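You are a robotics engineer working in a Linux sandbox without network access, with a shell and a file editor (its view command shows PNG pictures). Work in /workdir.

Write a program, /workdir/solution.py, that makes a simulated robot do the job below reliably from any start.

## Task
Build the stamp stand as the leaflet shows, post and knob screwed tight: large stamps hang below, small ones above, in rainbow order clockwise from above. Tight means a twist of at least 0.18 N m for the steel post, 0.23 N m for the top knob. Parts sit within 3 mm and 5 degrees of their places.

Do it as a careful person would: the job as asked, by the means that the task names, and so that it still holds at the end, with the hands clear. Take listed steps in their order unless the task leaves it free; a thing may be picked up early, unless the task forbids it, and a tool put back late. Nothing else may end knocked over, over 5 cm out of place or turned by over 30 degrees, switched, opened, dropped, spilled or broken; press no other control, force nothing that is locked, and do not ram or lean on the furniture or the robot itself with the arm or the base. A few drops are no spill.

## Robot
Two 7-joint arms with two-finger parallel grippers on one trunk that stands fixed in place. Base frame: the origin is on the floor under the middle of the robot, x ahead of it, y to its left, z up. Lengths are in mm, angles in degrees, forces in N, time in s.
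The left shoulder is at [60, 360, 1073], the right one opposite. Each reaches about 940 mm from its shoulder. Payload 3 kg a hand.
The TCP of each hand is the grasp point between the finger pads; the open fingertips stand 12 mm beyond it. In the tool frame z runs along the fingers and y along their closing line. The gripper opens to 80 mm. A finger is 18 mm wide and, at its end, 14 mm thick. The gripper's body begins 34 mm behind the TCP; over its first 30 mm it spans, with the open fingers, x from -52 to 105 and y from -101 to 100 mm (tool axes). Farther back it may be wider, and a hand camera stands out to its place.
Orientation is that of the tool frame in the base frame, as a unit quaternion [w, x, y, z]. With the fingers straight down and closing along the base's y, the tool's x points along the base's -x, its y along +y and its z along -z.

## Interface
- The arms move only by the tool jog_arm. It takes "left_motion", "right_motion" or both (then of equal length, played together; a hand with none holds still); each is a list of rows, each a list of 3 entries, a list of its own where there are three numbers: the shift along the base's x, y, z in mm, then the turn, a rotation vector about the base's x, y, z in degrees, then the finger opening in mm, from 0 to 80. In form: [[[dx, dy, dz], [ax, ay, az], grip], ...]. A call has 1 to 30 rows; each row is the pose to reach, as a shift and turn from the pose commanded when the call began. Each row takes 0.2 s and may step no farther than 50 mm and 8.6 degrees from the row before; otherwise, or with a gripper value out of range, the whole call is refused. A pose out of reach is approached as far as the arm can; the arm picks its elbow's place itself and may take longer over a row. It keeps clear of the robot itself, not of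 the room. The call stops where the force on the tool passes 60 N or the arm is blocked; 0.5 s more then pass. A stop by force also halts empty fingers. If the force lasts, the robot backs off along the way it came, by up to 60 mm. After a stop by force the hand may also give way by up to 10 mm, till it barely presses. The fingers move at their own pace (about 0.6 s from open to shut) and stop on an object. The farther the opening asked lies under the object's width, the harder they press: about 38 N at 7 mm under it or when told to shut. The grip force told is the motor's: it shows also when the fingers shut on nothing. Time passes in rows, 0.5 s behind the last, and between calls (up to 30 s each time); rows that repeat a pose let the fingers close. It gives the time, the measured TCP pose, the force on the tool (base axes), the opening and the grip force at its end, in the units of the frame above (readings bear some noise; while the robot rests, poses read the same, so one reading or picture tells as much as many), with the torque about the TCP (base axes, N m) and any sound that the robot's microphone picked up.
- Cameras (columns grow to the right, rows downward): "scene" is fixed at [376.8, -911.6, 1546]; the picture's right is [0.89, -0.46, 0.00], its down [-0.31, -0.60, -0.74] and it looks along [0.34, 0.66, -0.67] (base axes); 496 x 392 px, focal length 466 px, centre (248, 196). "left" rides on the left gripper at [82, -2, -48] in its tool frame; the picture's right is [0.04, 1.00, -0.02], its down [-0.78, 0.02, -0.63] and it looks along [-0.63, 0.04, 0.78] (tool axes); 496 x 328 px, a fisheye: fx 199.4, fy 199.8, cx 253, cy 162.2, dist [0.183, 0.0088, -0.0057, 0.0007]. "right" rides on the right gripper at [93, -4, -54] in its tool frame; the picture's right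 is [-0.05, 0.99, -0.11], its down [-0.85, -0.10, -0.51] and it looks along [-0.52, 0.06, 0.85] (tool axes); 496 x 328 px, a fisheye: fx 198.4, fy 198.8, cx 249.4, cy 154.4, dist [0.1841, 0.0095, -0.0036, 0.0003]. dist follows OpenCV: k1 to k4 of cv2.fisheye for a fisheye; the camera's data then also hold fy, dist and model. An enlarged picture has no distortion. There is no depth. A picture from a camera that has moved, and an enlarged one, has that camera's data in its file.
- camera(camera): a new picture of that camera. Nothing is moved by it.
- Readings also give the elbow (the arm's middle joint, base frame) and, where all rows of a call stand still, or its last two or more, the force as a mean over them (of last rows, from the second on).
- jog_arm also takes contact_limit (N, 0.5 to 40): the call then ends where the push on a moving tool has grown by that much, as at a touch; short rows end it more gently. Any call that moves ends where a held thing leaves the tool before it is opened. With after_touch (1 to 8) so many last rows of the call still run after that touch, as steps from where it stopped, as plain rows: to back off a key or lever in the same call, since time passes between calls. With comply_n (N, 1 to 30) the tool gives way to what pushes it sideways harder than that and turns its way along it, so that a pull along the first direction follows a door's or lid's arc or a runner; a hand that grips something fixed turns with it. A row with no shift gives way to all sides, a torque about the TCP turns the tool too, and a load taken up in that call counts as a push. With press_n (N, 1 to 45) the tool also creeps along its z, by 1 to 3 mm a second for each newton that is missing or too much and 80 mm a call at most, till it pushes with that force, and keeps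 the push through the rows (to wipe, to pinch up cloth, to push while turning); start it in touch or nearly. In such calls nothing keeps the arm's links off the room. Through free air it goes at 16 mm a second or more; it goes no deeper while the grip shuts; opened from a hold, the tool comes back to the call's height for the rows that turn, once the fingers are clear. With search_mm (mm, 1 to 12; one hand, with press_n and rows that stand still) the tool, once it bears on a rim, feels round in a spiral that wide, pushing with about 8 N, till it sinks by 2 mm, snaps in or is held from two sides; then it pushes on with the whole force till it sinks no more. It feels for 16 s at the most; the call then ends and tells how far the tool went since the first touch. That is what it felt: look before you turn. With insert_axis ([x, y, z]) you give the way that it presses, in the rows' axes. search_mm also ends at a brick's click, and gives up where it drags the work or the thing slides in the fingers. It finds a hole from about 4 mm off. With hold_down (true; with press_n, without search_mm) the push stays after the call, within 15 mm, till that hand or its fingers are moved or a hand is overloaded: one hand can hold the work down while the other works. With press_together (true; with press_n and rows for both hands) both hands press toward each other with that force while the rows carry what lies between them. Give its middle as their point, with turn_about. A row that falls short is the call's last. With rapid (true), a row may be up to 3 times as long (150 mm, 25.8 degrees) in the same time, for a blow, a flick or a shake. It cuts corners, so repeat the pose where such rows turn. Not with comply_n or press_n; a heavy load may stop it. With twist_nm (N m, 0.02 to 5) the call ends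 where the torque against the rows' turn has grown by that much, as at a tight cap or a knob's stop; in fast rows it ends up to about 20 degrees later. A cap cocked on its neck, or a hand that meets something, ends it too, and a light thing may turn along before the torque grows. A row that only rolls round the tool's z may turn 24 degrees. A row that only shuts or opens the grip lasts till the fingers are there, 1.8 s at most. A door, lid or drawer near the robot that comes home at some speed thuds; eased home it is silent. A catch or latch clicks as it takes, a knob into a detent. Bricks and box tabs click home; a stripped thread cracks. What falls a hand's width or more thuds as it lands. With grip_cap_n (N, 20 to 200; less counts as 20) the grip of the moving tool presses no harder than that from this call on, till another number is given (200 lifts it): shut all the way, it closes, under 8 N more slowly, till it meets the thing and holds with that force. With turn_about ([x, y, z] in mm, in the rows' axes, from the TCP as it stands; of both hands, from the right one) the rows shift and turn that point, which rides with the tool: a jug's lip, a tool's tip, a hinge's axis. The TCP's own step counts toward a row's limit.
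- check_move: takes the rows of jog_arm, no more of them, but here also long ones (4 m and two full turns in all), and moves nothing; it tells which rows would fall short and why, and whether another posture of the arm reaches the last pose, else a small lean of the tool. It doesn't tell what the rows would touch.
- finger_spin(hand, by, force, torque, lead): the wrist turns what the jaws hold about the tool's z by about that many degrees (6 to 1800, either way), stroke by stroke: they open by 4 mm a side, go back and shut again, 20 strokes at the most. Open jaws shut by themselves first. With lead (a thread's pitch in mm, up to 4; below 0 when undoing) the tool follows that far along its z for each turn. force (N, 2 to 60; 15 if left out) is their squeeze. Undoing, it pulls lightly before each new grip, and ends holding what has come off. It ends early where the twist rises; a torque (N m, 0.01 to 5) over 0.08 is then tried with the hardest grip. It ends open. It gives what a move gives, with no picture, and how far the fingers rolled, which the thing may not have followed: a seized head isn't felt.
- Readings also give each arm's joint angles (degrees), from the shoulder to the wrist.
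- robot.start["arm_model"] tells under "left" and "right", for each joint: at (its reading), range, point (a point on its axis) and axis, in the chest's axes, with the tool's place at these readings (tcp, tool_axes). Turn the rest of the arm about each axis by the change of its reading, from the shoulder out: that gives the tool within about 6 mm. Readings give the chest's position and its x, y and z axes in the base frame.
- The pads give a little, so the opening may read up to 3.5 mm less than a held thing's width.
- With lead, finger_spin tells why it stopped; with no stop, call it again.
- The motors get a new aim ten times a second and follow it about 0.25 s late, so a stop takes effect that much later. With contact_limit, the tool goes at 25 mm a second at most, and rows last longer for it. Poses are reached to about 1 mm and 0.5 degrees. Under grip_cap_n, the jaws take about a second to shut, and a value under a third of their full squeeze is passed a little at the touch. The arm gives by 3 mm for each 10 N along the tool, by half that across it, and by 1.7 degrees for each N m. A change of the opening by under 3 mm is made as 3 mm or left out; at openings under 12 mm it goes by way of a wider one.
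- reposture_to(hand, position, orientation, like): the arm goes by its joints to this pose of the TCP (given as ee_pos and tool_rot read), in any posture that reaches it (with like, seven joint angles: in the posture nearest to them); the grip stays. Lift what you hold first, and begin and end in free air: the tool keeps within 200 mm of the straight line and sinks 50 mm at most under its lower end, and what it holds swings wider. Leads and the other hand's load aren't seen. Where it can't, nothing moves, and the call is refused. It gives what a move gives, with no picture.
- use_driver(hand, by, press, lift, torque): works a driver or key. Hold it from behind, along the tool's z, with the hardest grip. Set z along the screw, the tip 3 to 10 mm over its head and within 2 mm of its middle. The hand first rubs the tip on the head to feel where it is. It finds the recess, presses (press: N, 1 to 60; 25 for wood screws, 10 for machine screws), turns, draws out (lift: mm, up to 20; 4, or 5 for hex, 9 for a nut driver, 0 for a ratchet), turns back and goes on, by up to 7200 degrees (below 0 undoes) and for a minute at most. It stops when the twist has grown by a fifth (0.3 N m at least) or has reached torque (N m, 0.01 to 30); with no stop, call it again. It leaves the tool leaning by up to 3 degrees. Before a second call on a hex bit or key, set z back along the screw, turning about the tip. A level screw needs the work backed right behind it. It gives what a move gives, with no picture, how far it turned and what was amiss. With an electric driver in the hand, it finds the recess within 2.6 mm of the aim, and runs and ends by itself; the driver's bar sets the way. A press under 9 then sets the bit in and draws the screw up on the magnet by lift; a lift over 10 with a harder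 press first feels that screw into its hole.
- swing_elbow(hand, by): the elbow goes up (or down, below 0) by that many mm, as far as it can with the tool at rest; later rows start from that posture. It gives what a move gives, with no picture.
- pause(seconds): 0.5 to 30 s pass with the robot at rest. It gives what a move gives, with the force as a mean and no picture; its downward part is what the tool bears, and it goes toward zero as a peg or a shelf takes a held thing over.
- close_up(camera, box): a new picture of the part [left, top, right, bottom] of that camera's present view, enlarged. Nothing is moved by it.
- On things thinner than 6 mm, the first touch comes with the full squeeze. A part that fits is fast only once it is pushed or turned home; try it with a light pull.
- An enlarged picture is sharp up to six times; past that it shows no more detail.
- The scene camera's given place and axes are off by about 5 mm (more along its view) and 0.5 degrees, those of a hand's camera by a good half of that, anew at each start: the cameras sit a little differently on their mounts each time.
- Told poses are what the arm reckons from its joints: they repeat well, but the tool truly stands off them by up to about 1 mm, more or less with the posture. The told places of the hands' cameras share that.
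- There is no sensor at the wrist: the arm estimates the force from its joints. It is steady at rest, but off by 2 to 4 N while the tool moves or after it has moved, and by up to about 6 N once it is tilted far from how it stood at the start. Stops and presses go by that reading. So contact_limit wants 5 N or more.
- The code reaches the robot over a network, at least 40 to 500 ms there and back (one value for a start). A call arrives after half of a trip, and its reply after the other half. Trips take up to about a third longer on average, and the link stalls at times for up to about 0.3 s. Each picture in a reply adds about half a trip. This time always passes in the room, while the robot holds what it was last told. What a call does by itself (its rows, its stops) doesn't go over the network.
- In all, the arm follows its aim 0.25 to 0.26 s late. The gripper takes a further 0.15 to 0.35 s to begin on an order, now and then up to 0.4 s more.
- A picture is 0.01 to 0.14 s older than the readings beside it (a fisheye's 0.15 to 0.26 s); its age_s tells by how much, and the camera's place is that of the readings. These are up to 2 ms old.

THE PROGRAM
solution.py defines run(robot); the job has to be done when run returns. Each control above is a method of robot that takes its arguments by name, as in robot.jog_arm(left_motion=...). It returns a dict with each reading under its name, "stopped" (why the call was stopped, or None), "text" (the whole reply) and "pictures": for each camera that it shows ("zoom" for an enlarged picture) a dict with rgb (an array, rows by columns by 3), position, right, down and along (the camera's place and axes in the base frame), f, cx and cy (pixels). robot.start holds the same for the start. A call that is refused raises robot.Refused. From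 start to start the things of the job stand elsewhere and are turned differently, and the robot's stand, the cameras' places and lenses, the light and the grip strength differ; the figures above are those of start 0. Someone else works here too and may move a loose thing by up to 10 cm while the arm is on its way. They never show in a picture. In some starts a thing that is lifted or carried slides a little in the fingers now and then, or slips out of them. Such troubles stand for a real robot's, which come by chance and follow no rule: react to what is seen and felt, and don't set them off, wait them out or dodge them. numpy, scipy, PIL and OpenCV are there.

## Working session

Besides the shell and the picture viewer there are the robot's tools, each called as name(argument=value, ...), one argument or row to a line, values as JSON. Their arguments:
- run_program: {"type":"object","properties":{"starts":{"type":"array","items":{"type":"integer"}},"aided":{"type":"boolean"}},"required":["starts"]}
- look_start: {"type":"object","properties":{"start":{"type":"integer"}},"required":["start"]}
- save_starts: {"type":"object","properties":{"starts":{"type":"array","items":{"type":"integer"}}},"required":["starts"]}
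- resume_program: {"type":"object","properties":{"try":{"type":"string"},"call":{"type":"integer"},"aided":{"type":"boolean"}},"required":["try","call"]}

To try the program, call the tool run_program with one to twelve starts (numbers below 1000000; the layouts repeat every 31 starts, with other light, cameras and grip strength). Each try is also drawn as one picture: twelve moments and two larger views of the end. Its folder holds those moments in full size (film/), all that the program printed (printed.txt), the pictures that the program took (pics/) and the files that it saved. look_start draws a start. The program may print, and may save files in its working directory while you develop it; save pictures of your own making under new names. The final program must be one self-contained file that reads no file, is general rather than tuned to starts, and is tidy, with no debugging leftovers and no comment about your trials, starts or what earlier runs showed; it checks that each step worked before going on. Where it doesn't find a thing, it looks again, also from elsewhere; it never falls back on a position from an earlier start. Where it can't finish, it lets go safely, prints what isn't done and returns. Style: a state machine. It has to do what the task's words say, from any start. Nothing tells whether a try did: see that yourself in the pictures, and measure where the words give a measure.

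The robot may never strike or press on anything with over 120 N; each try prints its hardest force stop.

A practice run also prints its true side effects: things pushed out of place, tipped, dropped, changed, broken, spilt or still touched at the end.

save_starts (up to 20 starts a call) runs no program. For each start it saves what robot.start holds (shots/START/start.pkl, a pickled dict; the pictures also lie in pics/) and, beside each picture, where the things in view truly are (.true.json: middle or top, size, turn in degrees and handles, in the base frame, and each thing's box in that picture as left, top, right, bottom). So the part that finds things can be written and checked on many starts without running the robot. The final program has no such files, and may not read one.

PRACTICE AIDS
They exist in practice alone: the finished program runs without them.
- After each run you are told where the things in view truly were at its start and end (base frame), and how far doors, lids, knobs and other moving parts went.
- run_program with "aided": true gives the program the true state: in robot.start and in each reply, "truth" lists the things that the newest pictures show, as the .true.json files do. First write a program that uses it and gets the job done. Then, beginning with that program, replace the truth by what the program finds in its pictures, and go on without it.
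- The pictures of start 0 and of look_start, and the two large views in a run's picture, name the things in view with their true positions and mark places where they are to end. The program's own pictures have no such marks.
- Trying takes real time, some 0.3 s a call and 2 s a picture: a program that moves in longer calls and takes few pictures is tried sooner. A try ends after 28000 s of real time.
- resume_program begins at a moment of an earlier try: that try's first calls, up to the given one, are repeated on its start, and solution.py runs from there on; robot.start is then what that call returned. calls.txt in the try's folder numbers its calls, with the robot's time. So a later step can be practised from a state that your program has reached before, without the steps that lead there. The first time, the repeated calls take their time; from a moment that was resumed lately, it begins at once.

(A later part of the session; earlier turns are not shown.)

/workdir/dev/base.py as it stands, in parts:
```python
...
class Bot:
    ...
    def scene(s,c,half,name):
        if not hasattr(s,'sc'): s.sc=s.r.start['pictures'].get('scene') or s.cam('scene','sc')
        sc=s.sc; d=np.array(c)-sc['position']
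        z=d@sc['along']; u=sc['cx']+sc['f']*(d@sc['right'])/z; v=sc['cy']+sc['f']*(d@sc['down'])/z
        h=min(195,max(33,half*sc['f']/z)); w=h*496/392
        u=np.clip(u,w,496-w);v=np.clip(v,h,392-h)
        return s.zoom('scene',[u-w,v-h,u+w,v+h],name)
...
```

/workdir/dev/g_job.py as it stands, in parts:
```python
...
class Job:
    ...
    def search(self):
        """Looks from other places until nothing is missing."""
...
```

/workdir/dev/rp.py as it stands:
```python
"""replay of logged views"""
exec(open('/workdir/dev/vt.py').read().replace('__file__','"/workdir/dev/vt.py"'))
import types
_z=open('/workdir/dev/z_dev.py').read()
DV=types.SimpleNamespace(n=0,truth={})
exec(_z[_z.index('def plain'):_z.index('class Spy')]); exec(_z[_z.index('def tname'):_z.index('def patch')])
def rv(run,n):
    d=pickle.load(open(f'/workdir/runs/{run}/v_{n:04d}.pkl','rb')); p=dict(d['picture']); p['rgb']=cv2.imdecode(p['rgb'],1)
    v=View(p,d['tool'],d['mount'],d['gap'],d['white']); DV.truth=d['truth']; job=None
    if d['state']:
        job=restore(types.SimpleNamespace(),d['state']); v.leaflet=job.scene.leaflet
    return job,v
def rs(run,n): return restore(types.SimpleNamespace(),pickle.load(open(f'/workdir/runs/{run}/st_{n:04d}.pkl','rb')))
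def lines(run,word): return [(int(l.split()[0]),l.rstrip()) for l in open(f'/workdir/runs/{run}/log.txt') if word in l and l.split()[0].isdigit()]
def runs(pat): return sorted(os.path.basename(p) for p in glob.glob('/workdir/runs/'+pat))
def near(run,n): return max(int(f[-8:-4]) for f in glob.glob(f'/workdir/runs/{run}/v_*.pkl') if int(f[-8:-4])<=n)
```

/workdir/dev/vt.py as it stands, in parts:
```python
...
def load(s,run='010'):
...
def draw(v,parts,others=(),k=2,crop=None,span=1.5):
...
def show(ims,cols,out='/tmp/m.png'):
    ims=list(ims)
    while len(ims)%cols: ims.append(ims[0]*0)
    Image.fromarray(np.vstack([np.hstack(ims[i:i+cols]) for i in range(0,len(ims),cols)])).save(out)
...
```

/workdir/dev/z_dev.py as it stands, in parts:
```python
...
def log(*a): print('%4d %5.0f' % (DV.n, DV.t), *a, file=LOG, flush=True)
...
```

```bash
cd /workdir/runs && grep -h search_mm 013_start*/log.txt 012_start*/log.txt | sed -e 's/.*q \[[^]]*\]//' | sed -e 's/[0-9.-]\+/N/g' | sort | uniq -c | sort -rn | cut -c1-420; grep -h search_mm 013_start3/log.txt 013_start0/log.txt 013_start14/log.txt 013_start10/log.txt | sed -e 's/^\(.\{11\}\).*q \[[^]]*\]/\1/' | cut -c1-260
```

```text
     13  stopped in row N (left hand): it sank and bears again, or is held from two sides; the comm the left tool went since the first touch: [N, N, N]
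     13   the right tool went since the first touch: [N, N, N]
      1  stopped in row N (right hand): it sank and bears again, or is held from two sides; the com the right tool went since the first touch: [N, N, N]
      1   the left tool went since the first touch: [N, N, N]
 398   668   the left tool went since the first touch: [-0.1, 0.1, 0.0]
 409   692  stopped in row 4 (left hand): it sank and bears again, or is held from two sides; the comm the left tool went since the first touch: [-0.1, 0.1, 0.0]
 438   736  stopped in row 4 (left hand): it sank and bears again, or is held from two sides; the comm the left tool went since the first touch: [0.0, 0.0, 0.0]
 449   752  stopped in row 4 (left hand): it sank and bears again, or is held from two sides; the comm the left tool went since the first touch: [-0.1, 0.1, 0.0]
 478   804  stopped in row 4 (left hand): it sank and bears again, or is held from two sides; the comm the left tool went since the first touch: [0.0, 0.0, 0.0]
 489   821  stopped in row 4 (left hand): it sank and bears again, or is held from two sides; the comm the left tool went since the first touch: [-0.1, 0.0, 0.0]
 518   864  stopped in row 4 (left hand): it sank and bears again, or is held from two sides; the comm the left tool went since the first touch: [-0.1, 0.0, 0.0]
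  92   161  stopped in row 4 (left hand): it sank and bears again, or is held from two sides; the comm the left tool went since the first touch: [-1.6, 1.6, -0.1]
 114   198  stopped in row 4 (left hand): it sank and bears again, or is held from two sides; the comm the left tool went since the first touch: [-0.9, 1.7, -5.9]
 381   698   the right tool went since the first touch: [-4.2, -0.5, -3.5]
 105   166  stopped in row 4 (left hand): it sank and bears again, or is held from two sides; the comm the left tool went since the first touch: [-0.5, -0.1, -5.7]
 359   604  stopped in row 4 (left hand): it sank and bears again, or is held from two sides; the comm the left tool went since the first touch: [-3.9, 1.3, -1.2]
 462   739   the right tool went since the first touch: [2.3, 0.3, -3.8]
```

```bash
cd /workdir/dev && W=150 ./lg 013_start3 393 412 a | grep -vE "CHOOSE|DELIVER|RECOVER"; echo ...; W=190 ./lg 013_start3 514 560 a | grep -vE "CHOOSE|DELIVER|RECOVER|RUN_DOWN| \. l"
```

```text
 393 646 . l 12 [620.2,-114,1014.5] F [1,1.4,-0.7] Mz -0.15 gap 32.1 54.6 q [ 15 32 31 91 -22 47 16] 
 395 647 hold knob 0.92 tcp shift [-0.1 -0.2 -0.8] rot [-0. -0.8 -0. ] 
 395 647 stand small disc True 0.96 el 0.69 moved [ 0.2 -1.4 -0.4] -0.3 err [-0.3 -0.4 -0.6] tilt 0 yaw 6.0 dyaw -0.1
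 395 647 way [array([ 621.4,-115.1,1013.4]),array([ 621.4,-115.1,983.1])]
 396 649 . l 3 (cl 6) [622.1,-115.3,1001.7] F [2.1,-0.5,0.3] Mz 0.01 gap 32.1 54.6 q [ 16 33 30 91 -23 47 17] 
 397 651 ! l 10 (cl 6) [620.8,-114.8,993.1] F [1.8,0.8,0.6] Mz 0.19 gap 32.1 55.2 q [ 16 34 30 91 -23 46 16] stopped in row 5: force
 398 668 ! l 4 (press_n,8) (search_mm,5) (insert_axis,[0,0,-1]) [620.7,-114.8,993.1] F [3.7,-0.5,8.4] Mz 0.04 gap 32.1 54.0 q [ 16 33 29 92 -22 46 15]
 399 669 ! l 6 (cl 6) [620.7,-114.8,993.1] F [2.3,-0.1,1] Mz 0.02 gap 32.1 54.5 q [ 16 33 29 92 -22 46 15] stopped in row 3: force
 399 669 TROUBLE Trouble("the knob didnt go onto its stud")
 400 671 . l 3 [620.7,-114.6,1013.1] F [0.3,0.7,-0.2] Mz -0.05 gap 32.1 54.7 q [ 16 32 30 90 -21 48 15] 
 402 672 hold knob 0.92 tcp shift [ 0.2 -0.2 0.1] rot [-0. -1. 0.] 
 402 672 stand small disc True 0.96 el 0.70 moved [-0.1 0.3 0.2] -0.0 err [-0.4 -0.1 -0.4] tilt 0 yaw 6.0 dyaw -0.1
 402 672 MOUNT knob left
 404 674 . l 1 [620.8,-114.9,1013.8] F [0.3,0.4,-1.3] Mz 0.01 gap 32.1 54.1 q [ 16 33 30 89 -21 50 15] 
 406 675 hold knob 0.91 tcp shift [0. 0.1 0. ] rot [ 0. -0. -0.] 
 406 675 stand small disc True 0.97 el 0.71 moved [ 0.1 -0.1 -0.1] -0.1 err [-0.3 -0.2 -0.5] tilt 0 yaw 6.0 dyaw -0.2
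 406 675 way [array([ 621.6,-114.8,1013.7]),array([ 621.6,-114.8,983.4])]
 407 677 . l 3 (cl 6) [621.6,-115.1,1002.1] F [0.9,1.6,0] Mz 0.16 gap 32.1 54.3 q [ 17 34 29 89 -21 49 15] 
 408 678 ! l 10 (cl 6) [622,-115.3,995.6] F [1.7,1,-0.5] Mz -0.01 gap 32.1 54.4 q [ 17 34 29 90 -22 48 16] stopped in row 6: force
 409 692 ! l 4 (press_n,8) (search_mm,5) (insert_axis,[0,0,-1]) [620.9,-115.1,993.3] F [-2.9,0.6,2.3] Mz 0.03 gap 32.1 54.4 q [ 17 34 28 90 -21 48 16]
 410 693 ! l 6 (cl 6) [620.9,-115.1,993.3] F [-1.6,0.1,1.9] Mz 0.03 gap 32.1 55.0 q [ 17 34 28 90 -21 48 16] stopped in row 3: force
 410 693 TROUBLE Trouble("the knob didnt go onto its stud")
 411 695 . l 3 [622.3,-115.4,1013.6] F [2.5,0.4,0.9] Mz 0.01 gap 32.1 54.6 q [ 17 33 29 89 -20 50 14] 
...
 515 856 hold knob 0.89 tcp shift [ 0.1 -1.1 -0.3] rot [-0. -0.5 -0. ] 
 515 856 stand small disc True 0.97 el 0.80 moved [-0.1 0.3 -0.1] 0.0 err [ 0.1 -0.7 -0.7] tilt 0 yaw 6.0 dyaw -0.1
 515 856 way [array([ 621.4,-113.3,1012.9]),array([ 621.4,-113.3,982.6])]
 517 860 ! l 9 (cl 6) [621.4,-114,994.9] F [1.3,0.6,-0.1] Mz 0.08 gap 32.0 55.5 q [ 25 40 22 73 -15 70 11] stopped in row 6: force
 518 864 ! l 4 (press_n,8) (search_mm,5) (insert_axis,[0,0,-1]) [620.6,-114.5,991.7] F [1.1,-0.9,0.8] Mz 0.08 gap 31.9 55.3 q [ 25 40 22 74 -15 69 11] stopped in row 4: it sank and bears aga
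 519 866 ! l 6 (cl 6) [620.6,-114.5,991.7] F [0.5,0.5,0.5] Mz 0.07 gap 31.9 55.1 q [ 25 40 22 74 -15 69 11] stopped in row 3: force
 519 866 SCREW knob left
 521 871 stroke [184. 12. 6.] {twist_nm: 0.4} -> 183 False [(st,[621,-114,811],-33),(la,[620,-115,848],126),(st,[621,-114,915],85),(sm,[621,-114,952],6)]
 527 885 stroke [270. 12. 6.] {twist_nm: 0.4} -> 270 False [(st,[621,-114,811],-33),(la,[620,-115,848],126),(st,[621,-114,915],85),(sm,[621,-114,952],6)]
 533 900 stroke [270. 12. 6.] {twist_nm: 0.4} -> 270 False [(st,[621,-114,811],-33),(la,[620,-115,848],126),(st,[621,-114,915],85),(sm,[621,-114,952],6)]
 539 916 stroke [270. 12. 6.] {twist_nm: 0.4} -> 270 False [(st,[621,-114,811],-33),(la,[620,-115,848],126),(st,[621,-114,915],85),(sm,[621,-114,952],6)]
 544 933 ! l 30 (twist_nm,0.33) [620.7,-115,985.6] F [1.1,0.9,1] Mz -0.09 gap 32.0 54.7 q [ 25 40 22 75 -15 67 17] stopped in row 30: twist
 545 933 stroke [270. 3. 6.] {twist_nm: 0.33} -> 80 True [(st,[621,-114,811],-33),(la,[620,-115,848],126),(st,[621,-114,915],85),(sm,[621,-114,952],6)]
 545 933 TIGHTEN knob left
 551 945 stroke [30. 2. 6.] {twist_nm: 0.33} -> 30 False [(st,[621,-115,811],-33),(la,[620,-115,848],126),(st,[621,-115,915],85),(sm,[621,-114,952],6)]
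 555 967 stroke [240. 3. 6.] {twist_nm: 0.33} -> 240 False [(st,[621,-115,811],-33),(la,[621,-115,848],126),(st,[621,-115,915],85),(sm,[621,-114,952],6)]
```

```bash
cd /workdir/dev && cat > /tmp/thr.py <<'E'
import glob,re
for f in sorted(glob.glob('/workdir/runs/01[23]_start*/log.txt')):
    seat=z=None; w=0; kind=None
    for l in open(f):
        p=l.split()
        if ' MOUNT post' in l or ' MOUNT knob' in l: kind=p[3]; w=0; mode='m'
        if kind is None: continue
        if ' way [' in l and mode=='m': seat=float(re.findall(r'([\d.]+)\s*\]\)\]',l)[0]); above=float(re.findall(r'([\d.]+)\s*\]\)',l)[0])
        if mode=='m' and len(p)>3 and p[2] in '.!' : z=float(re.findall(r', ([\d.]+)\] F',l)[0])
        if ' SCREW ' in l: mode='s'
        if ' stroke ' in l and mode=='s': w+=float(re.findall(r'-> (-?\d+)',l)[0])
        if (' REMEASURE ' in l or ' CHOOSE' in l) and mode=='s':
            print(f.split('/')[-2],kind,'sunk %.1f'%(above-18-z),'expect %.1f'%((z-seat)/1.25),'wound %.1f'%(w/360)); kind=None
E
python3 /tmp/thr.py
```

```text
012_start0 post sunk 5.8 expect 5.0 wound 4.7
012_start10 post sunk 8.3 expect 3.0 wound 3.6
012_start3 post sunk 8.1 expect 4.4 wound 3.4
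012_start5 post sunk 7.4 expect 4.6 wound 4.2
012_start5 knob sunk 4.8 expect 5.4 wound 5.0
012_start8 post sunk 6.6 expect 5.4 wound 4.6
013_start0 post sunk 5.9 expect 5.0 wound 4.7
013_start0 knob sunk 3.6 expect 5.9 wound 5.7
013_start1 post sunk 7.1 expect 5.1 wound 5.2
013_start10 post sunk 6.7 expect 4.1 wound 3.6
013_start10 knob sunk 4.5 expect 5.5 wound 6.3
013_start14 post sunk 6.0 expect 4.8 wound 4.4
013_start14 knob sunk 3.0 expect 6.7 wound 7.1
013_start2 post sunk 7.2 expect 4.8 wound 3.7
013_start2 knob sunk 4.2 expect 6.3 wound 5.5
013_start3 post sunk 8.6 expect 4.2 wound 3.4
013_start3 knob sunk 3.2 expect 7.3 wound 6.8
013_start4 post sunk 6.3 expect 5.8 wound 4.9
013_start5 post sunk 7.9 expect 4.2 wound 3.8
013_start7 post sunk 7.8 expect 3.4 wound 3.5
013_start8 post sunk 6.5 expect 5.2 wound 4.6
```

```bash
cd /workdir/dev && sed -n '/^STOP_TIME = 1300/,$p' ../solution.py | sed -n '12,60p' | cut -c1-220; W=150 ./lg 014_start3 0 9999 a | sed 's/ q \[[^]]*\]//' | head -50
```

```text
RESUME='gASVVcUAAAAAAAB9lCiMBXBhcnRzlF2UKH2UKIwEa2luZJSMBGZvb3SUjAFUlIwWbnVtcHkuX2NvcmUubXVsdGlhcnJheZSMDF9yZWNvbnN0cnVjdJSTlIwFbnVtcHmUjAduZGFycmF5lJOUSwCFlEMBYpSHlFKUKEsBSwRLBIaUaAqMBWR0eXBllJOUjAJmOJSJiIeUUpQoSwOMATyU
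FIRST='probe'
def probe(job):
    sc=job.scene; job.part=sc.mounted('post'); job.take(job.top_grasp(job.part,120)); arm=job.arm; T0=arm.T; h=arm.hand
    def rep(tag):
        r=arm.call('pause',seconds=1.0); job.robot.camera(camera=h); t=DV.truth['stamp stand foot']
        print(tag,np.round(arm.T[:3,3]-T0[:3,3],1),r[h+'_ft_force'],r[h+'_moment'][2],t['centre'],t['yaw'],t['tilt'],DV.truth['steel post']['yaw'])
    def jog(rows): return arm.call('jog_arm',**{h+'_motion':rows})
    rep('grip')
    for k in range(4):
        jog([[[0,0,3.5],[0,0,0],0]]); rep('up')
        if k:
            jog([[[0,0,0],[0,0,-3.0*i],0] for i in range(1,6)]); rep('turn')
    jog([[[0,0,-2*i],[0,0,0],0] for i in range(1,8)]); rep('down')
    job.release()
Job.probe=probe
 231 384 . r 11 [623.6,-114.8,1003.2] F [0.5,-1.3,-1.8] Mz 0.01 gap 38.9 0.1 
 233 385 stand large disc True 0.96 el 0.92 moved [ 0.3 -0.3 0.3] -0.1 err [-0.2 0.6 -0. ] tilt 0 yaw 168.0 dyaw 0.8
 234 388 . r 8 (cl 10) [624.3,-115.6,966.5] F [-0.7,0.4,-0.7] Mz 0.16 gap 38.9 0.1 
 236 389 stand large disc True 0.95 el 0.88 moved [-0.1 0.1 -0. ] 0.0 err [-0.3 0.7 -0.1] tilt 0 yaw 168.0 dyaw 0.8
 237 391 . r 5 (cl 10) [624.3,-115.3,942.5] F [-0.2,-0.7,0.2] Mz 0.1 gap 38.9 0.1 
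 238 393 . r 1 [624.6,-115.4,942.6] F [1.3,-0.5,-0.5] Mz 0.07 gap 25.8 55.0 
 241 396 . r 1 [624.6,-115.4,942.6] F [1.3,-0.1,-7.7] Mz 0.06 gap 25.8 55.4 
 244 399 . r 1 [624.6,-115.4,942.6] F [1.4,0.7,-18.9] Mz 0.17 gap 25.8 54.9 
 247 403 . r 5 [624.6,-115.1,943.4] F [-1.6,-1,-20.3] Mz 0.28 gap 25.7 55.4 
 250 406 . r 1 [624.8,-115.4,943.4] F [0.1,0.4,-28.3] Mz -0.09 gap 25.7 55.0 
 253 410 . r 5 [624.9,-116.2,944.3] F [-0.1,-1.3,-28.5] Mz -0.03 gap 25.7 54.9 
 256 413 . r 1 [624.9,-115.8,945.4] F [0.6,0.5,-33.8] Mz -0.04 gap 25.7 55.5 
 259 416 . r 5 [624.3,-115.2,945] F [-0.4,0.6,-32.9] Mz -0.02 gap 25.7 54.5 
 262 421 . r 7 [624.1,-114.9,944.2] F [-9.5,-4.3,-6.1] Mz 0.01 gap 25.7 54.6 
 265 425 . r 1 [624.3,-114.9,943.5] F [-1.1,0.7,0.3] Mz 0.05 gap 36.7 0.1 
 266 427 . r 7 [623.9,-116,1002.3] F [0.7,0.3,-3.4] Mz -0.24 gap 36.7 0.2 
 266 427 END cpu 1
```

```bash
cd /workdir/dev && cat ../runs/014_start3/printed.txt | head -12; for r in 013_start3 013_start8 013_start0 013_start2 013_start10 013_start14 013_start5 013_start4 013_start7; do echo $r; grep -A40 TURN_STAND ../runs/$r/log.txt | grep -E "stroke|stand (large|small) disc" | awk '/stroke/{print; getline; print}' | sed -e "s/\[('st'.*//;s/el .*moved//;s/  */ /g" | cut -c1-120; done
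```

```text
grip [0. 0. 0.] [1.5, -0.9, -0.1] 0.11 [625.0, -116.0, 811.0] 8.0 0 129.0
up [0. 0. 0.] [-0.6, -0.7, -9.6] 0.05 [625.0, -116.0, 811.0] 8.0 0 129.0
up [0. 0. 0.] [-1.1, -0.3, -21.9] 0.12 [625.0, -116.0, 811.0] 8.0 0 129.0
turn [0.  0.3 0.8] [-1.1, -0.7, -19.3] 0.15 [625.0, -116.0, 811.0] -2.0 0 118.0
up [ 0.2 -0.1  0.8] [-0.9, -1.5, -28.2] 0.0 [625.0, -116.0, 811.0] -3.0 0 118.0
turn [ 0.2 -0.4  1.8] [0.2, -1.7, -28.5] -0.03 [625.0, -116.0, 811.0] -18.0 0 103.0
up [ 0.4 -0.2  2.6] [-1.1, -0.2, -33.1] 0.0 [625.0, -116.0, 812.0] -18.0 0 103.0
turn [-0.1  0.   2.2] [-0.6, 0.7, -32.6] -0.01 [624.0, -116.0, 811.0] -33.0 0 88.0
down [-0.5  0.6  1.6] [-9.7, -4.0, -6.0] -0.01 [624.0, -115.0, 811.0] -33.0 0 88.0
013_start3
 240 400 stroke [120. 8. -7.] {} -> 120 False 
 247 408 stand large disc True 0.96 [ 0.9 -0.1 -0.2] 0.8 err [ 0.3 0.7 -0.4] tilt 0 yaw 156.0 dyaw 0.3
 258 429 stroke [120. 8. -7.] {} -> 120 False 
 265 437 stand large disc True 0.97 [ 0.4 -0.9 -0.2] 0.1 err [-0.1 0.6 -0.5] tilt 0 yaw 150.0 dyaw 0.8
 276 458 stroke [120. 8. -7.] {} -> 119 False 
 283 467 stand large disc True 0.97 [-0.2 -1.5 -0.4] 0.1 err [ 0.1 0.5 -0.4] tilt 0 yaw 139.0 dyaw 0.2
 314 520 stroke [180. 8. -7.] {} -> 180 False 
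 321 529 stand large disc True 0.97 [-0.2 -0.4 -0. ] -0.1 err [ 0.6 0.5 -0.5] tilt 0 yaw 126.0 dyaw -0.1
013_start8
 295 455 stroke [120. 8. -7.] {} -> 119 False 
 302 462 stand large disc True 0.97 [-0.3 -0.4 -0.1] -0.1 err [-0.5 -0.4 -1.2] tilt 0 yaw -96.0 dyaw -0.2
 313 480 stroke [120. 8. -7.] {} -> 120 False 
 320 487 stand large disc True 0.97 [-1. -0.2 -0.2] -0.5 err [ 0.1 -0.8 -1.4] tilt 0 yaw -103.0 dyaw 0.4
 331 506 stroke [120. 8. -7.] {} -> 119 False 
 338 513 stand large disc True 0.97 [-1. -0.5 -0.2] -0.1 err [-0.5 -0.5 -1.4] tilt 0 yaw -109.0 dyaw -0.3
 349 532 stroke [120. 8. -7.] {} -> 120 False 
 355 538 stand large disc True 1.00 [ 2.9 -0.9 -0.1] -0.3 err [ 0.3 -0.9 -1.4] tilt 0 yaw -120.0 dyaw 0.4
013_start0
 300 546 stroke [60. 8. -7.] {} -> 60 False 
 306 554 stand large disc True 0.98 [ 0.1 -1.1 -0.1] -0.0 err [ 0.2 0.3 -0.9] tilt 0 yaw -133.0 dyaw 0.9
013_start2
 242 376 stroke [180. 8. -7.] {} -> 180 False 
 248 382 stand large disc True 0.98 [ 0.6 -0.2 0.1] 0.5 err [0.9 0.3 0.6] tilt 0 yaw 70.0 dyaw -0.3
 299 462 stroke [60. 8. -7.] {} -> 60 False 
 305 468 stand large disc True 0.98 [0.6 1. 0.3] 0.5 err [ 0.5 -0.3 0.7] tilt 0 yaw 11.0 dyaw 0.3
013_start10
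 219 365 stroke [120. 8. -7.] {} -> 120 False 
 225 373 stand large disc True 0.99 [-1.9 0.9 0.2] 1.0 err [ 0.2 -0. -1.3] tilt 0 yaw 122.0 dyaw 0.4
 673 1187 stroke [180. 8. -7.] {} -> 180 False 
 679 1194 stand small disc True 0.95 [-0.2 4.8 -0.1] 1.3 err [-0.3 -0.5 -1.1] tilt 0 yaw 7.0 dyaw 0.5
013_start14
 274 465 stroke [120. 8. -7.] {} -> 120 False 
 280 472 stand large disc True 0.97 [ 1.2 -0. -0.2] 0.7 err [ 0.5 0.5 -0.1] tilt 0 yaw 36.0 dyaw 0.4
 580 1089 stroke [180. 8. -7.] {} -> 180 False 
 586 1096 stand small disc True 0.89 [ 2. -0.9 -0.1] 0.2 err [ 0.1 -0.1 0.2] tilt 0 yaw 158.0 dyaw 0.4
013_start5
 311 453 stroke [180. 8. -7.] {} -> 180 False 
 317 460 stand large disc True 0.97 [ 1.6 -0.1 -0.1] -0.1 err [-0.1 0. -0.3] tilt 0 yaw 168.0 dyaw 0.4
013_start4
 274 398 stroke [30. 8. -7.] {} -> 30 False 
 280 403 stand large disc True 0.95 [ 1.2 -1.8 0. ] -0.2 err [ 0.3 -0.2 -0.9] tilt 0 yaw -28.0 dyaw 0.1
013_start7
 337 460 stroke [120. 8. -7.] {} -> 120 False 
 344 468 stand large disc True 0.95 [-1.2 -0.6 0.1] 0.3 err [-0.1 -0.1 -0.4] tilt 0 yaw -147.0 dyaw 0.1
```

```bash
cd /workdir/dev && W=330 ./lg 013_start14 566 612 a | grep -E " [.!] [lr] |CHECK|plan|[A-Z]{5}" | sed -e 's/F \[[^]]*\] Mz [^ ]* gap [^ ]* [^ ]*//' | cut -c1-330; grep -h CHECK\ [^a-z] ../runs/01[23]*/log.txt | head -3; grep -h "   CHECK" ../runs/01[23]*/log.txt | awk '{print $1}' | tr '\n' ' '
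```

```text
 566 1063 . r 1 [611.4,-15.1,943.1]  q [ -6 34 45 102 -35 58 110] 
 567 1066 . r 7 [607.8,-9.6,1003]  q [ -6 29 47 99 -30 64 107] 
 567 1066 CHECK small orange stamp right
 569 1067 CHOOSE small orange stamp right
 569 1067 plan turn 180 (small green stamp,right,45,34,(15.2)) cpu 0.2
 569 1067 TURN_STAND small green stamp right
 571 1073 . r 24 [638,-52.4,1021.8]  q [-28 49 76 94 -49 76 -62] 
 574 1077 . r 8 (cl 10) [637.7,-52,984.6]  q [-28 51 73 97 -51 73 -61] 
 577 1081 . r 5 (cl 10) [637.2,-52.4,961.5]  q [-28 52 72 98 -53 71 -60] 
 578 1083 . r 1 [637.4,-52.2,961.5]  q [-27 52 72 98 -53 71 -60] 
 579 1089 . r 26 [638.6,-53.5,961.9]  q [-11 33 45 100 -27 58 106] 
 581 1091 . r 1 [639.4,-53.3,962.1]  q [-11 33 45 100 -27 58 106] 
 582 1093 . r 6 [636,-52.8,1021.5]  q [-12 28 47 98 -22 64 103] 
 582 1093 REMEASURE knob right
 584 1095 . r 5 [577.7,-15.8,1043.3]  q [-16 23 56 103 -22 65 80] 
 586 1096 CHOOSE knob right
 586 1096 plan turn 0 (small green stamp,right,45,34,(15.2)) cpu 0.0
 586 1096 FETCH small green stamp right
 588 1102 . r 20 [901.5,-350.1,858.3]  q [-38 79 57 70 -42 22 -32] 
 591 1106 . r 7 (cl 10) [919,-336.2,833.1]  q [-33 84 57 61 -41 23 -35] 
 594 1109 . r 5 (cl 10) [932.4,-327.1,815.1]  q [-28 88 58 52 -39 25 -38] 
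 595 1111 . r 1 [932.3,-327,815]  q [-28 88 58 52 -39 25 -38] 
 596 1112 . r 5 [932.4,-326.4,855.6]  q [-30 83 58 57 -39 26 -35] 
 596 1112 DELIVER small green stamp right
 598 1118 . r 20 [541.9,-67.1,990.8]  q [ 73 15 -25 129 95 -23 -60] 
 601 1123 . r 11 (cl 10) [564.9,-64.9,955.3]  q [ 69 20 -23 132 70 -22 -34] 
 602 1126 . r 10 (cl 8) [592.1,-59.8,944.5]  q [ 65 24 -22 128 67 -20 -32] 
 603 1127 . r 1 [592.1,-59.8,944.7]  q [ 65 24 -22 128 67 -20 -32] 
 604 1129 . r 6 [549.7,-66.5,986]  q [ 80 17 -33 130 90 -20 -53] 
 604 1129 CHECK small green stamp right
 606 1130 CHOOSE small green stamp right
 606 1130 INSPECT small green stamp right
 607 1130 CHECK right hand would fall short: row 8,9,10,11,12,13,14,15,16,17,18,19,20,21,22,23,24,25 (row 8: joint 5,6 at its end (1 is at the shoulder); short by 5.0 mm and 4.0 degrees; another posture of the arm reaches the last pose) [79.7,17.2,-32.6,129.9,89.9,-20.1,-53.5]
 607 1130 TROUBLE Trouble(the right arm has no way to the small green stamp)
 607 1130 RECOVER small green stamp right
 609 1132 CHOOSE small green stamp right
 609 1132 INSPECT small green stamp right
 610 1132 CHECK right hand would fall short: row 8,9,10,11,12,13,14,15,16,17,18,19,20,21,22,23,24,25 (row 8: joint 5,6 at its end (1 is at the shoulder); short by 5.0 mm and 4.0 degrees; another posture of the arm reaches the last pose) [79.7,17.2,-32.6,129.9,89.9,-20.1,-53.5]
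 610 1132 TROUBLE Trouble(the right arm has no way to the small green stamp)
 610 1132 RECOVER small green stamp right
 612 1134 CHOOSE small green stamp right
 612 1134 INSPECT small green stamp right
607 610 613 616 619 622 625 628 631 634 637 640 643 646 649 652 655 658 661 664 667 
```

```bash
cd /workdir/dev && cat > /tmp/q.py <<'E'
import glob,re,numpy as np
for f in sorted(glob.glob('/workdir/runs/01[23]_start*/log.txt')):
    out=[]
    for h in 'lr':
        Q=np.array([[int(x) for x in re.findall(r'q \[([^]]*)\]',l)[0].split()] for l in open(f) if re.search(r' [.!] %s \d'%h,l)])
        out.append(h+' '+' '.join('%d..%d'%(a,b) for a,b in zip(Q.min(0),Q.max(0))))
    print(f.split('/')[-2],*out,sep=' | ')
E
python3 /tmp/q.py; python3 - <<'E'
import pickle
s=pickle.load(open('/workdir/shots/0/start.pkl','rb'))
print(s['arm_model']['right'])
E
```

```text
012_start0 | l 8..44 -42..46 -32..35 79..150 -34..11 8..74 -167..86 | r -143..52 -42..60 -14..147 80..149 -41..39 -8..87 -175..96
012_start1 | l 11..40 -43..-3 -34..14 120..150 -22..3 42..74 -6..50 | r -145..-2 -56..59 -8..148 130..156 -48..35 1..86 -152..80
012_start10 | l -121..33 -61..64 -20..140 55..149 -49..74 13..82 -169..98 | r -120..14 -65..75 -16..140 58..148 -102..109 -2..77 -125..94
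012_start3 | l -21..51 -43..51 -31..46 71..160 -39..4 6..73 -164..91 | r -142..31 -41..54 -26..133 76..150 -60..25 2..83 -119..102
012_start4 | l 21..53 -47..-3 -41..2 120..150 -30..0 43..78 0..51 | r -55..-5 -50..-16 -6..68 136..148 -2..37 42..78 -38..61
012_start5 | l -62..25 -48..71 -23..84 55..149 -86..31 12..82 -156..108 | r -144..64 -42..61 -30..145 52..148 -69..33 -10..84 -173..109
012_start7 | l 5..29 -42..-3 -27..21 120..150 -17..6 42..72 -9..50 | r -145..8 -53..58 -18..148 104..148 -82..39 13..86 -180..89
012_start8 | l -45..31 -39..55 -28..38 64..149 -39..12 14..72 -133..70 | r -143..50 -35..62 -38..134 52..148 -63..32 -9..82 -178..91
013_start0 | l -34..34 -39..58 -29..58 78..157 -50..6 8..73 -157..97 | r -143..59 -40..80 -36..133 55..158 -72..36 -24..84 -164..110
013_start1 | l -42..32 -39..38 -28..44 83..157 -49..19 7..72 -123..71 | r -140..33 -40..70 -34..132 62..157 -103..20 3..84 -166..119
013_start10 | l -142..42 -83..73 -20..138 47..149 -52..85 13..93 -197..87 | r -150..6 -94..38 -16..143 36..148 -56..110 15..90 -157..74
013_start14 | l -28..37 -37..64 -23..76 74..164 -94..6 4..91 -158..106 | r -142..80 -47..88 -33..133 52..154 -83..95 -23..95 -122..113
013_start2 | l -25..39 -37..51 -22..56 78..160 -44..5 6..71 -166..95 | r -143..83 -57..63 -58..134 59..148 -67..57 8..85 -147..119
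013_start3 | l -30..45 -40..52 -29..50 66..159 -39..4 6..78 -165..93 | r -143..162 -72..53 -133..134 65..160 -72..40 -25..98 -120..116
013_start4 | l -10..50 -43..49 -36..42 82..163 -54..2 5..75 -124..114 | r -44..12 -37..44 -18..55 100..163 -48..27 2..71 -181..118
013_start5 | l -4..40 -39..47 -29..40 75..149 -35..4 11..73 -165..89 | r -142..12 -36..72 -8..133 56..148 -72..9 20..84 -118..117
013_start7 | l -26..29 -38..58 -27..52 67..157 -45..2 6..72 -162..95 | r -154..8 -84..43 -18..142 51..150 -49..149 -8..100 -141..79
013_start8 | l -52..31 -39..50 -28..53 79..156 -46..26 8..72 -132..70 | r -154..67 -61..83 -40..136 29..157 -64..62 -16..85 -178..100
{'at': [-1.88, -24.87, -0.68, 141.58, -0.34, 63.3, -2.44], 'range': [[-164.0, 164.0], [-99.0, 99.0], [-164.0, 164.0], [6.0, 174.0], [-164.0, 164.0], [-33.0, 179.0], [-209.0, 119.0]], 'point': [[60.0, -360.0, 0.0], [60.0, -360.0, 0.0], [-72.8, -355.6, 286.7], [1.9, -359.1, 321.4], [381.7, -375.2, 222.5], [381.7, -375.2, 222.5], [469.6, -378.8, 115.5]], 'axis': [[0.0, 0.0, 1.0], [0.0329, 0.9995, 0.0], [-0.4204, 0.0138, 0.9072], [0.0436, 0.999, 0.005], [0.8925, -0.0367, -0.4495], [0.041, 0.9992, -0.0003], [-0.0002, -0.0003, -1.0]], 'slides': [False, False, False, False, False, False, False], 'tcp': [469.6, -378.8, 15.5], 'tool_axes': [[-1.0, -0.0017, 0.0002], [-0.0017, 1.0, -0.0003], [-0.0002, -0.0003, -1.0]]}
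```

```bash
cd /workdir/dev && for r in $(grep -l "! .*left the tool" ../runs/*/log.txt); do d=$(basename $(dirname $r)); for n in $(grep "! .*left the tool" $r | awk '{print $1}'); do echo "== $d $n"; W=200 ./lg $d $((n-3)) $((n+12)) a | grep -E "left the tool|FOUND|^ *($((n-1))|$((n-2))|$((n-3))) [0-9]* \. " | grep -v TROUBLE| sed -e 's/ q \[[^]]*\]//;s/F \[[^]]*\] Mz [^ ]*//' | cut -c1-150; done; done
```

```text
== 011_start12 115
 112 148 . r 8 (cl 10) [609.8,58.1,861.2]  gap 36.3 
 113 149 . r 5 (cl 10) [610,56.3,838.9]  gap 36.3 
 114 150 . r 1 [610.1,56.2,839]  gap 23.2 
 115 152 ! r 5 [609.8,56.4,878.1]  gap 6.5 stopped in row 5: the held thing left the tool
== 012_start0 339
 336 613 . r 8 (cl 10) [696,-252.3,838.8]  gap 33.0 0.1 
 337 615 . r 5 (cl 10) [696.6,-251.7,815]  gap 33.0 0.2 
 338 616 . r 1 [696.6,-251.7,815.1]  gap 21.9 38.1 
 339 618 ! r 5 [695.9,-251.2,854.8]  gap 0.0 29.8 stopped in row 5: the held thing left the tool
 342 621 FOUND small orange stamp 0.99 [ 695.4 -250.5 753. ] [0. 0. 1.] err [-0.6 -0.5 0.1] tilt 0 yaw 12.0
 350 635 ! r 5 [695.7,-250.6,854.9]  gap 0.0 29.8 stopped in row 5: the held thing left the tool
== 012_start0 350
 347 629 . r 8 (cl 10) [695.7,-250.6,839.1]  gap 34.0 0.1 
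 348 631 . r 5 (cl 10) [695.1,-250.1,814.1]  gap 34.0 0.0 
 349 632 . r 1 [695.2,-250.2,814.4]  gap 21.9 38.2 
 350 635 ! r 5 [695.7,-250.6,854.9]  gap 0.0 29.8 stopped in row 5: the held thing left the tool
 353 638 FOUND small orange stamp 0.97 [ 695.5 -250.4 753. ] [0. 0. 1.] err [-0.5 -0.4 0.1] tilt 0 yaw 16.0
== 012_start0 409
 406 717 . r 8 (cl 10) [696.3,-252.6,838.5]  gap 32.8 0.1 
 407 719 . r 5 (cl 10) [695.9,-252.3,815.5]  gap 32.8 0.1 
 408 721 . r 1 [695.9,-252.2,815.8]  gap 21.8 38.1 
 409 722 ! r 5 [696.3,-252.5,851.7]  gap 0.0 29.6 stopped in row 5: the held thing left the tool
 412 725 FOUND small orange stamp 0.95 [ 696.1 -253.7 753. ] [0. 0. 1.] err [ 0.1 -0.7 0.1] tilt 0 yaw 22.0
== 012_start0 564
 561 949 . r 8 (cl 10) [695.6,-251.4,838.4]  gap 32.5 0.1 
 562 951 . r 5 (cl 10) [696.5,-251.2,815.3]  gap 32.5 0.1 
 563 952 . r 1 [696.5,-251.4,815.3]  gap 21.4 37.6 
 564 954 ! r 5 [696.2,-251.4,854.6]  gap 0.0 26.3 stopped in row 5: the held thing left the tool
 567 957 FOUND small orange stamp 0.96 [ 695.4 -251.8 753. ] [0. 0. 1.] err [-0.6 0.2 0.1] tilt 0 yaw 23.0
== 012_start0 610
 607 1018 . r 5 [696.6,-252.6,854.8]  gap 21.4 38.2 
 609 1020 . r 1 [696.6,-251.4,855.3]  gap 21.4 37.9 
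 610 1022 ! r 8 (cl 6) [696.7,-251.7,834]  gap 0.0 26.1 stopped in row 5: the held thing left the tool
 614 1026 FOUND small orange stamp 1.00 [ 696. -250.2 753. ] [0. 0. 1.] err [ 0. -0.2 0.1] tilt 0 yaw 23.0
== 013_start1 72
 70 93 . r 5 (cl 10) [517.6,55,757.8]  gap 43.9 0.1 
 71 95 . r 1 [517.6,54.9,757.6]  gap 30.5 47.8 
 72 96 ! r 5 [517.2,55,795.9]  gap 20.4 0.1 stopped in row 5: the held thing left the tool
== 013_start4 292
 289 414 . r 1 [663.1,-463.8,816.8]  gap 24.2 54.7 
 290 416 . r 5 [662.5,-464.1,857.6]  gap 24.0 54.7 
 292 417 ! r 14 [647,-452.5,930.1]  gap 0.0 42.9 stopped in row 5: the held thing left the tool
 295 419 FOUND large orange stamp 0.83 [ 697.5 -423.2 769.1] [ 0.7 0.7 -0.1] err [ 1.5 -0. -1.5] tilt 94 yaw -42.0
== 013_start4 323
 321 446 . r 5 (cl 10) [564.9,-420.6,815.6]  gap 35.0 0.2 
 322 448 . r 1 [564.8,-420.6,815.9]  gap 23.8 55.0 
 323 449 ! r 5 [564.8,-420.6,856.2]  gap 0.0 42.2 stopped in row 5: the held thing left the tool
 326 452 FOUND small purple stamp 0.98 [ 564.2 -421. 748.3] [0. 0. 1.] err [-0.8 1. 0.2] tilt 0 yaw -158.0
== 013_start4 372
 370 498 . r 5 (cl 10) [575.5,-419.3,815.1]  gap 34.8 0.1 
 371 499 . r 1 [575.5,-419.4,815]  gap 23.8 54.4 
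 372 501 ! r 5 [575.3,-419.3,852]  gap 0.0 42.4 stopped in row 5: the held thing left the tool
 375 503 FOUND small purple stamp 0.98 [ 576.7 -418.9 748.3] [0. 0. 1.] err [-0.3 1.1 0.2] tilt 0 yaw -158.0
== 013_start4 405
 402 531 . r 1 [552.3,-444.7,814.6]  gap 23.8 54.5 
 403 532 . r 5 [551.7,-444.1,854.4]  gap 23.8 54.9 
 405 534 ! r 2 [552.1,-480.6,855.2]  gap 0.0 42.2 stopped in row 2: the held thing left the tool
 408 536 FOUND small purple stamp 0.96 [ 553.1 -482.1 748.3] [0. 0. 1.] err [-0.9 0.9 0.2] tilt 0 yaw -160.0
== 013_start4 598
 596 742 . r 5 (cl 10) [576.6,-407.6,815.6]  gap 34.8 0.1 
 597 743 . r 1 [576.5,-407.4,815.4]  gap 23.8 54.9 
 598 745 ! r 5 [576.4,-407.8,855]  gap 0.0 42.3 stopped in row 5: the held thing left the tool
 601 747 FOUND small blue stamp 1.00 [ 576.1 -407.8 748.3] [0. 0. 1.] err [-0.9 0.2 0.2] tilt 0 yaw 169.0
== 013_start7 492
 489 631 . r 1 [634.8,-323.7,821.7]  gap 21.4 50.0 
 490 633 . r 5 [634.6,-323.2,861.1]  gap 21.4 50.7 
 492 634 ! r 18 [636,-321.2,933.2]  gap 0.0 38.4 stopped in row 4: the held thing left the tool
 495 636 FOUND large purple stamp 0.73 [ 643.2 -349.3 777.3] [ 0.3 -0.9 -0.1] err [ 1.7 -0.5 -1.8] tilt 93 yaw -170.0
```

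```bash
cd /workdir/dev && cat > /tmp/v.py <<'E'
exec(open('/workdir/dev/rp.py').read())
ims=[]
for run,n in (('013_start4',295),('013_start7',495),('013_start7',near('013_start7',530)),('013_start7',near('013_start7',535))):
    job,v=rv(run,near(run,n)); im=draw(v,[],k=1); ims.append(cv2.resize(im,(620,520))); print(run,n,job.scene.desk)
show(ims,2)
E
python3 /tmp/v.py; W=170 ./lg 013_start7 492 550 | cut -c1-170 | grep -vE "CHOOSE|DELIVER|stand large"
```

```text
013_start4 295 748.2532965186635
013_start7 495 758.5495564505031
013_start7 528 758.5495564505031
013_start7 535 758.5495564505031
 492 634 ! r 18 [636,-321.2,933.2] F [0.1,-1,0.5] Mz 0.1 gap 0.0 38.4 q [-105 -43 104 122 56 51 -33] stopped in row 4: the held thing left the tool
 492 634 TROUBLE Trouble("the right arm didnt arrive (stopped in row 4: the held thing left the tool
 492 634 RECOVER large purple stamp right
 492 634 LOST large purple stamp 0.91 [ 635.7 -321.5 870.1] [0. 0. 1.] err [-16.1 59.7 129.2] tilt 93 yaw -170.0
 495 636 placed large purple stamp False 0.28 off [ 130.9 -174.3 77.7] -0.0 TRUE r +255.9 t +122.4 err [-16.1 59.7 129.2] tilt 93 yaw -170.0
 495 636 FOUND large purple stamp 0.73 [ 643.2 -349.3 777.3] [ 0.3 -0.9 -0.1] err [ 1.7 -0.5 -1.8] tilt 93 yaw -170.0
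 495 636 plan turn 0 None cpu 0.0
 495 636 FETCH small disc right
 507 648 hold small disc 0.98 tcp shift [-0.1 -0.3 0.7] rot [-0. -0.1 0.2] err [-0.4 0. -0.1] tilt 0 yaw 22.0 dyaw -0.4
 507 648 SET_DOWN small disc right
 511 654 ! r 6 (cl 5) [756.4,-407.7,776.4] F [-0.5,-0.3,-2.7] Mz 0.17 gap 27.5 50.4 q [-142 -70 123 84 64 62 -6] stopped in row 6: force; the 
 515 658 LOST large purple stamp 0.03 [ 642.9 -348.4 777.3] [ 0.3 -0.9 -0.1] err [116.1 34.2 0.2] tilt 96 yaw 42.0
 515 658 placed large purple stamp False 0.00 off [ 157.4 -183. -15. ] -0.0 TRUE r +316.3 t +32.4 err [116.1 34.2 0.2] tilt 96 yaw 42.0
 517 659 placed large purple stamp False 0.00 off [ 157.4 -183. -15. ] -0.0 TRUE r +316.3 t +32.4 err [116.1 34.2 0.2] tilt 96 yaw 42.0
 517 659 SEARCH small disc right
 521 662 placed large purple stamp False 0.17 off [ 157.4 -183. -15. ] -0.0 TRUE r +316.3 t +32.4 err [116.1 34.2 0.2] tilt 96 yaw 42.0
 521 662 FOUND large purple stamp 0.99 [ 518.2 -386.7 777.3] [ 0.6 -0.8 -0.1] err [0.3 0.3 0.2] tilt 96 yaw 42.0
 521 662 plan turn 0 (large purple stamp,right,-43,-47,(3.6)) cpu 0.0
 521 662 FETCH large purple stamp right
 531 674 HANG large purple stamp right
 535 682 hold large purple stamp 0.92 tcp shift [-0.3 -0.3 0.6] rot [-0. 1.4 -0. ] err [-0.1 0.9 0.2] tilt 1 yaw 138.0
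 535 682 stand foot True 0.97 el 0.44 moved [0. 0. 0.] 0.0 err [ 0.7 -0.9 0.2] tilt 0 yaw -113.0
 535 682 way [array([ 736.3,-160.9,861.6]),array([ 710.9,-121.9,861.6]),array([ 710.9,-121.9,849.6])]
 536 684 ! r 12 (cl 10) [739.9,-164.8,883.6] F [0.5,-0.8,-0.1] Mz 0.02 gap 20.6 50.0 q [-144 -58 132 82 91 94 -131] stopped in row 6: force; the 
 536 684 TROUBLE Trouble(the large purple stamp met something before its slot)
 536 684 RECOVER large purple stamp right
 539 686 hold large purple stamp 0.94 tcp shift [-0.4 0.2 0.2] rot [-0. 1.2 -0. ] err [-0.3 1.6 -0.6] tilt 1 yaw 137.0
 539 686 stand foot True 0.96 el 0.43 moved [0. 0. 0.] 0.0 err [ 0.7 -0.9 0.2] tilt 0 yaw -113.0
 539 686 HANG large purple stamp right
 543 688 hold large purple stamp 0.88 tcp shift [ 0. -0. 0.] rot [0. 0.1 0. ] err [ 0.1 1.3 -0.6] tilt 1 yaw 137.0
 543 688 stand foot True 0.97 el 0.43 moved [0. 0. 0.] 0.0 err [ 0.7 -0.9 0.2] tilt 0 yaw -113.0
 543 688 way [array([ 736.5,-161.3,861.4]),array([ 711.1,-122.3,861.4]),array([ 711.1,-122.3,849.4])]
 544 690 ! r 12 (cl 10) [739.9,-166.3,883.7] F [-0.1,-3.1,0.7] Mz -0.08 gap 20.6 49.5 q [-145 -59 133 82 92 95 -132] stopped in row 6: force; the 
 544 690 TROUBLE Trouble(the large purple stamp met something before its slot)
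 544 690 RECOVER large purple stamp right
 547 692 hold large purple stamp 0.94 tcp shift [-0.2 0.1 0.1] rot [-0. 0.6 -0. ] err [-0.3 2.1 -1. ] tilt 1 yaw 137.0
 547 692 stand foot True 0.93 el 0.42 moved [0. 0. 0.] 0.0 err [ 0.7 -0.9 0.2] tilt 0 yaw -113.0
 547 692 SET_DOWN large purple stamp right
```

View /tmp/m.png

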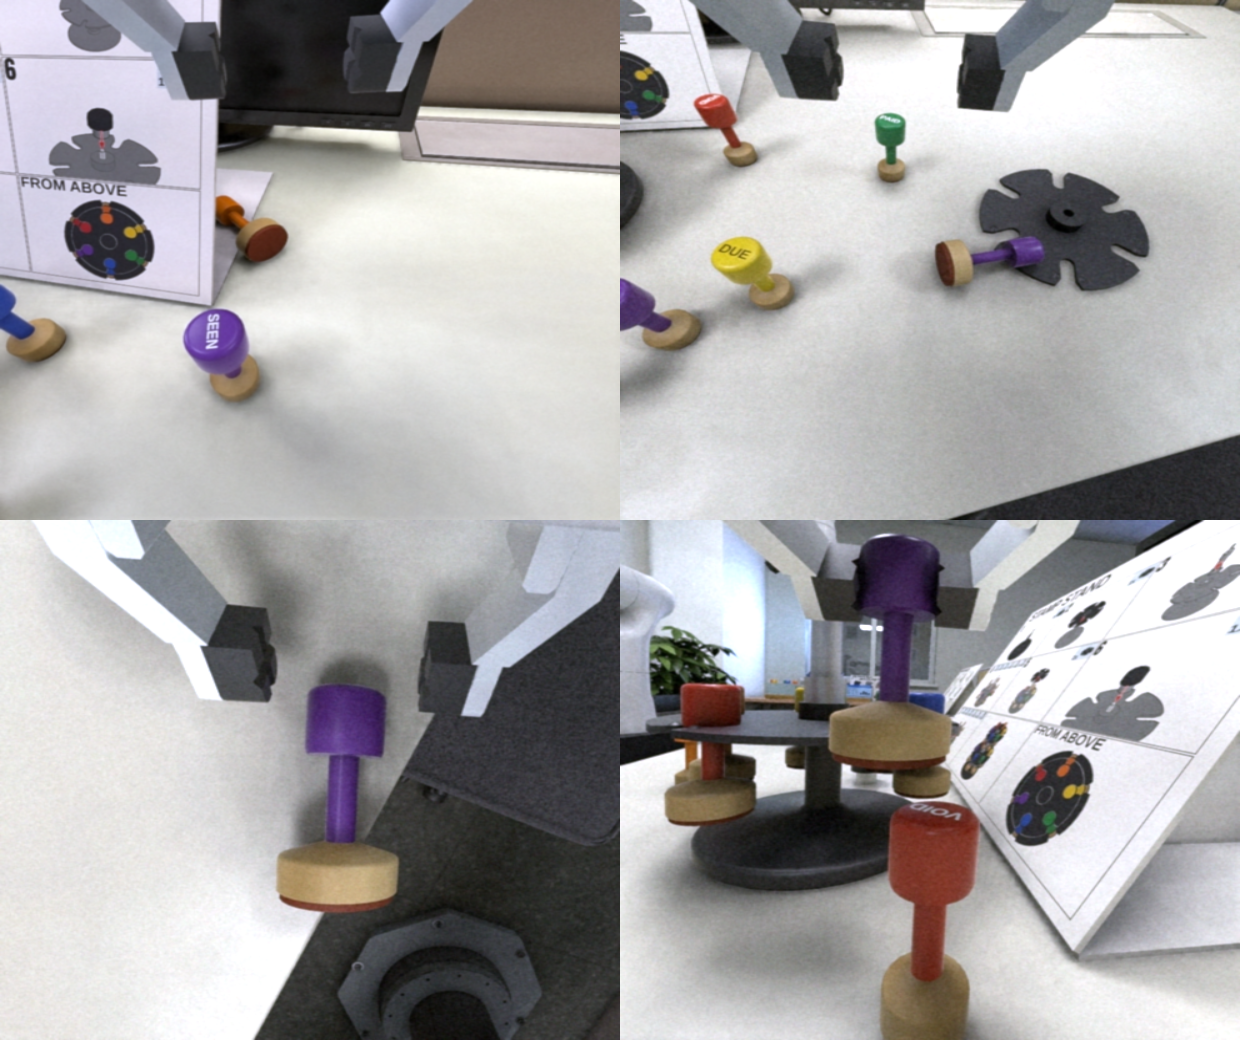

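```bash
cd /workdir/dev && ls -lt | head -8 && grep -n "lost_hold\|USUAL_TURNS" *.py | head
```

```text
total 216
-rw-r--r-- 1 agent agent  1128 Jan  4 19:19 rp.py
-rw-r--r-- 1 agent agent  8073 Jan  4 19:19 d_arm.py
-rw-r--r-- 1 agent agent  7966 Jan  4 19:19 a_shapes.py
-rwxr-xr-x 1 agent agent   686 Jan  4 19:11 tr
-rw-r--r-- 1 agent agent  8071 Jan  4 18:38 z_dev.py
-rw-r--r-- 1 agent agent 25716 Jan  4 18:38 g_job.py
-rw-r--r-- 1 agent agent 11574 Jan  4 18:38 e_scene.py
```

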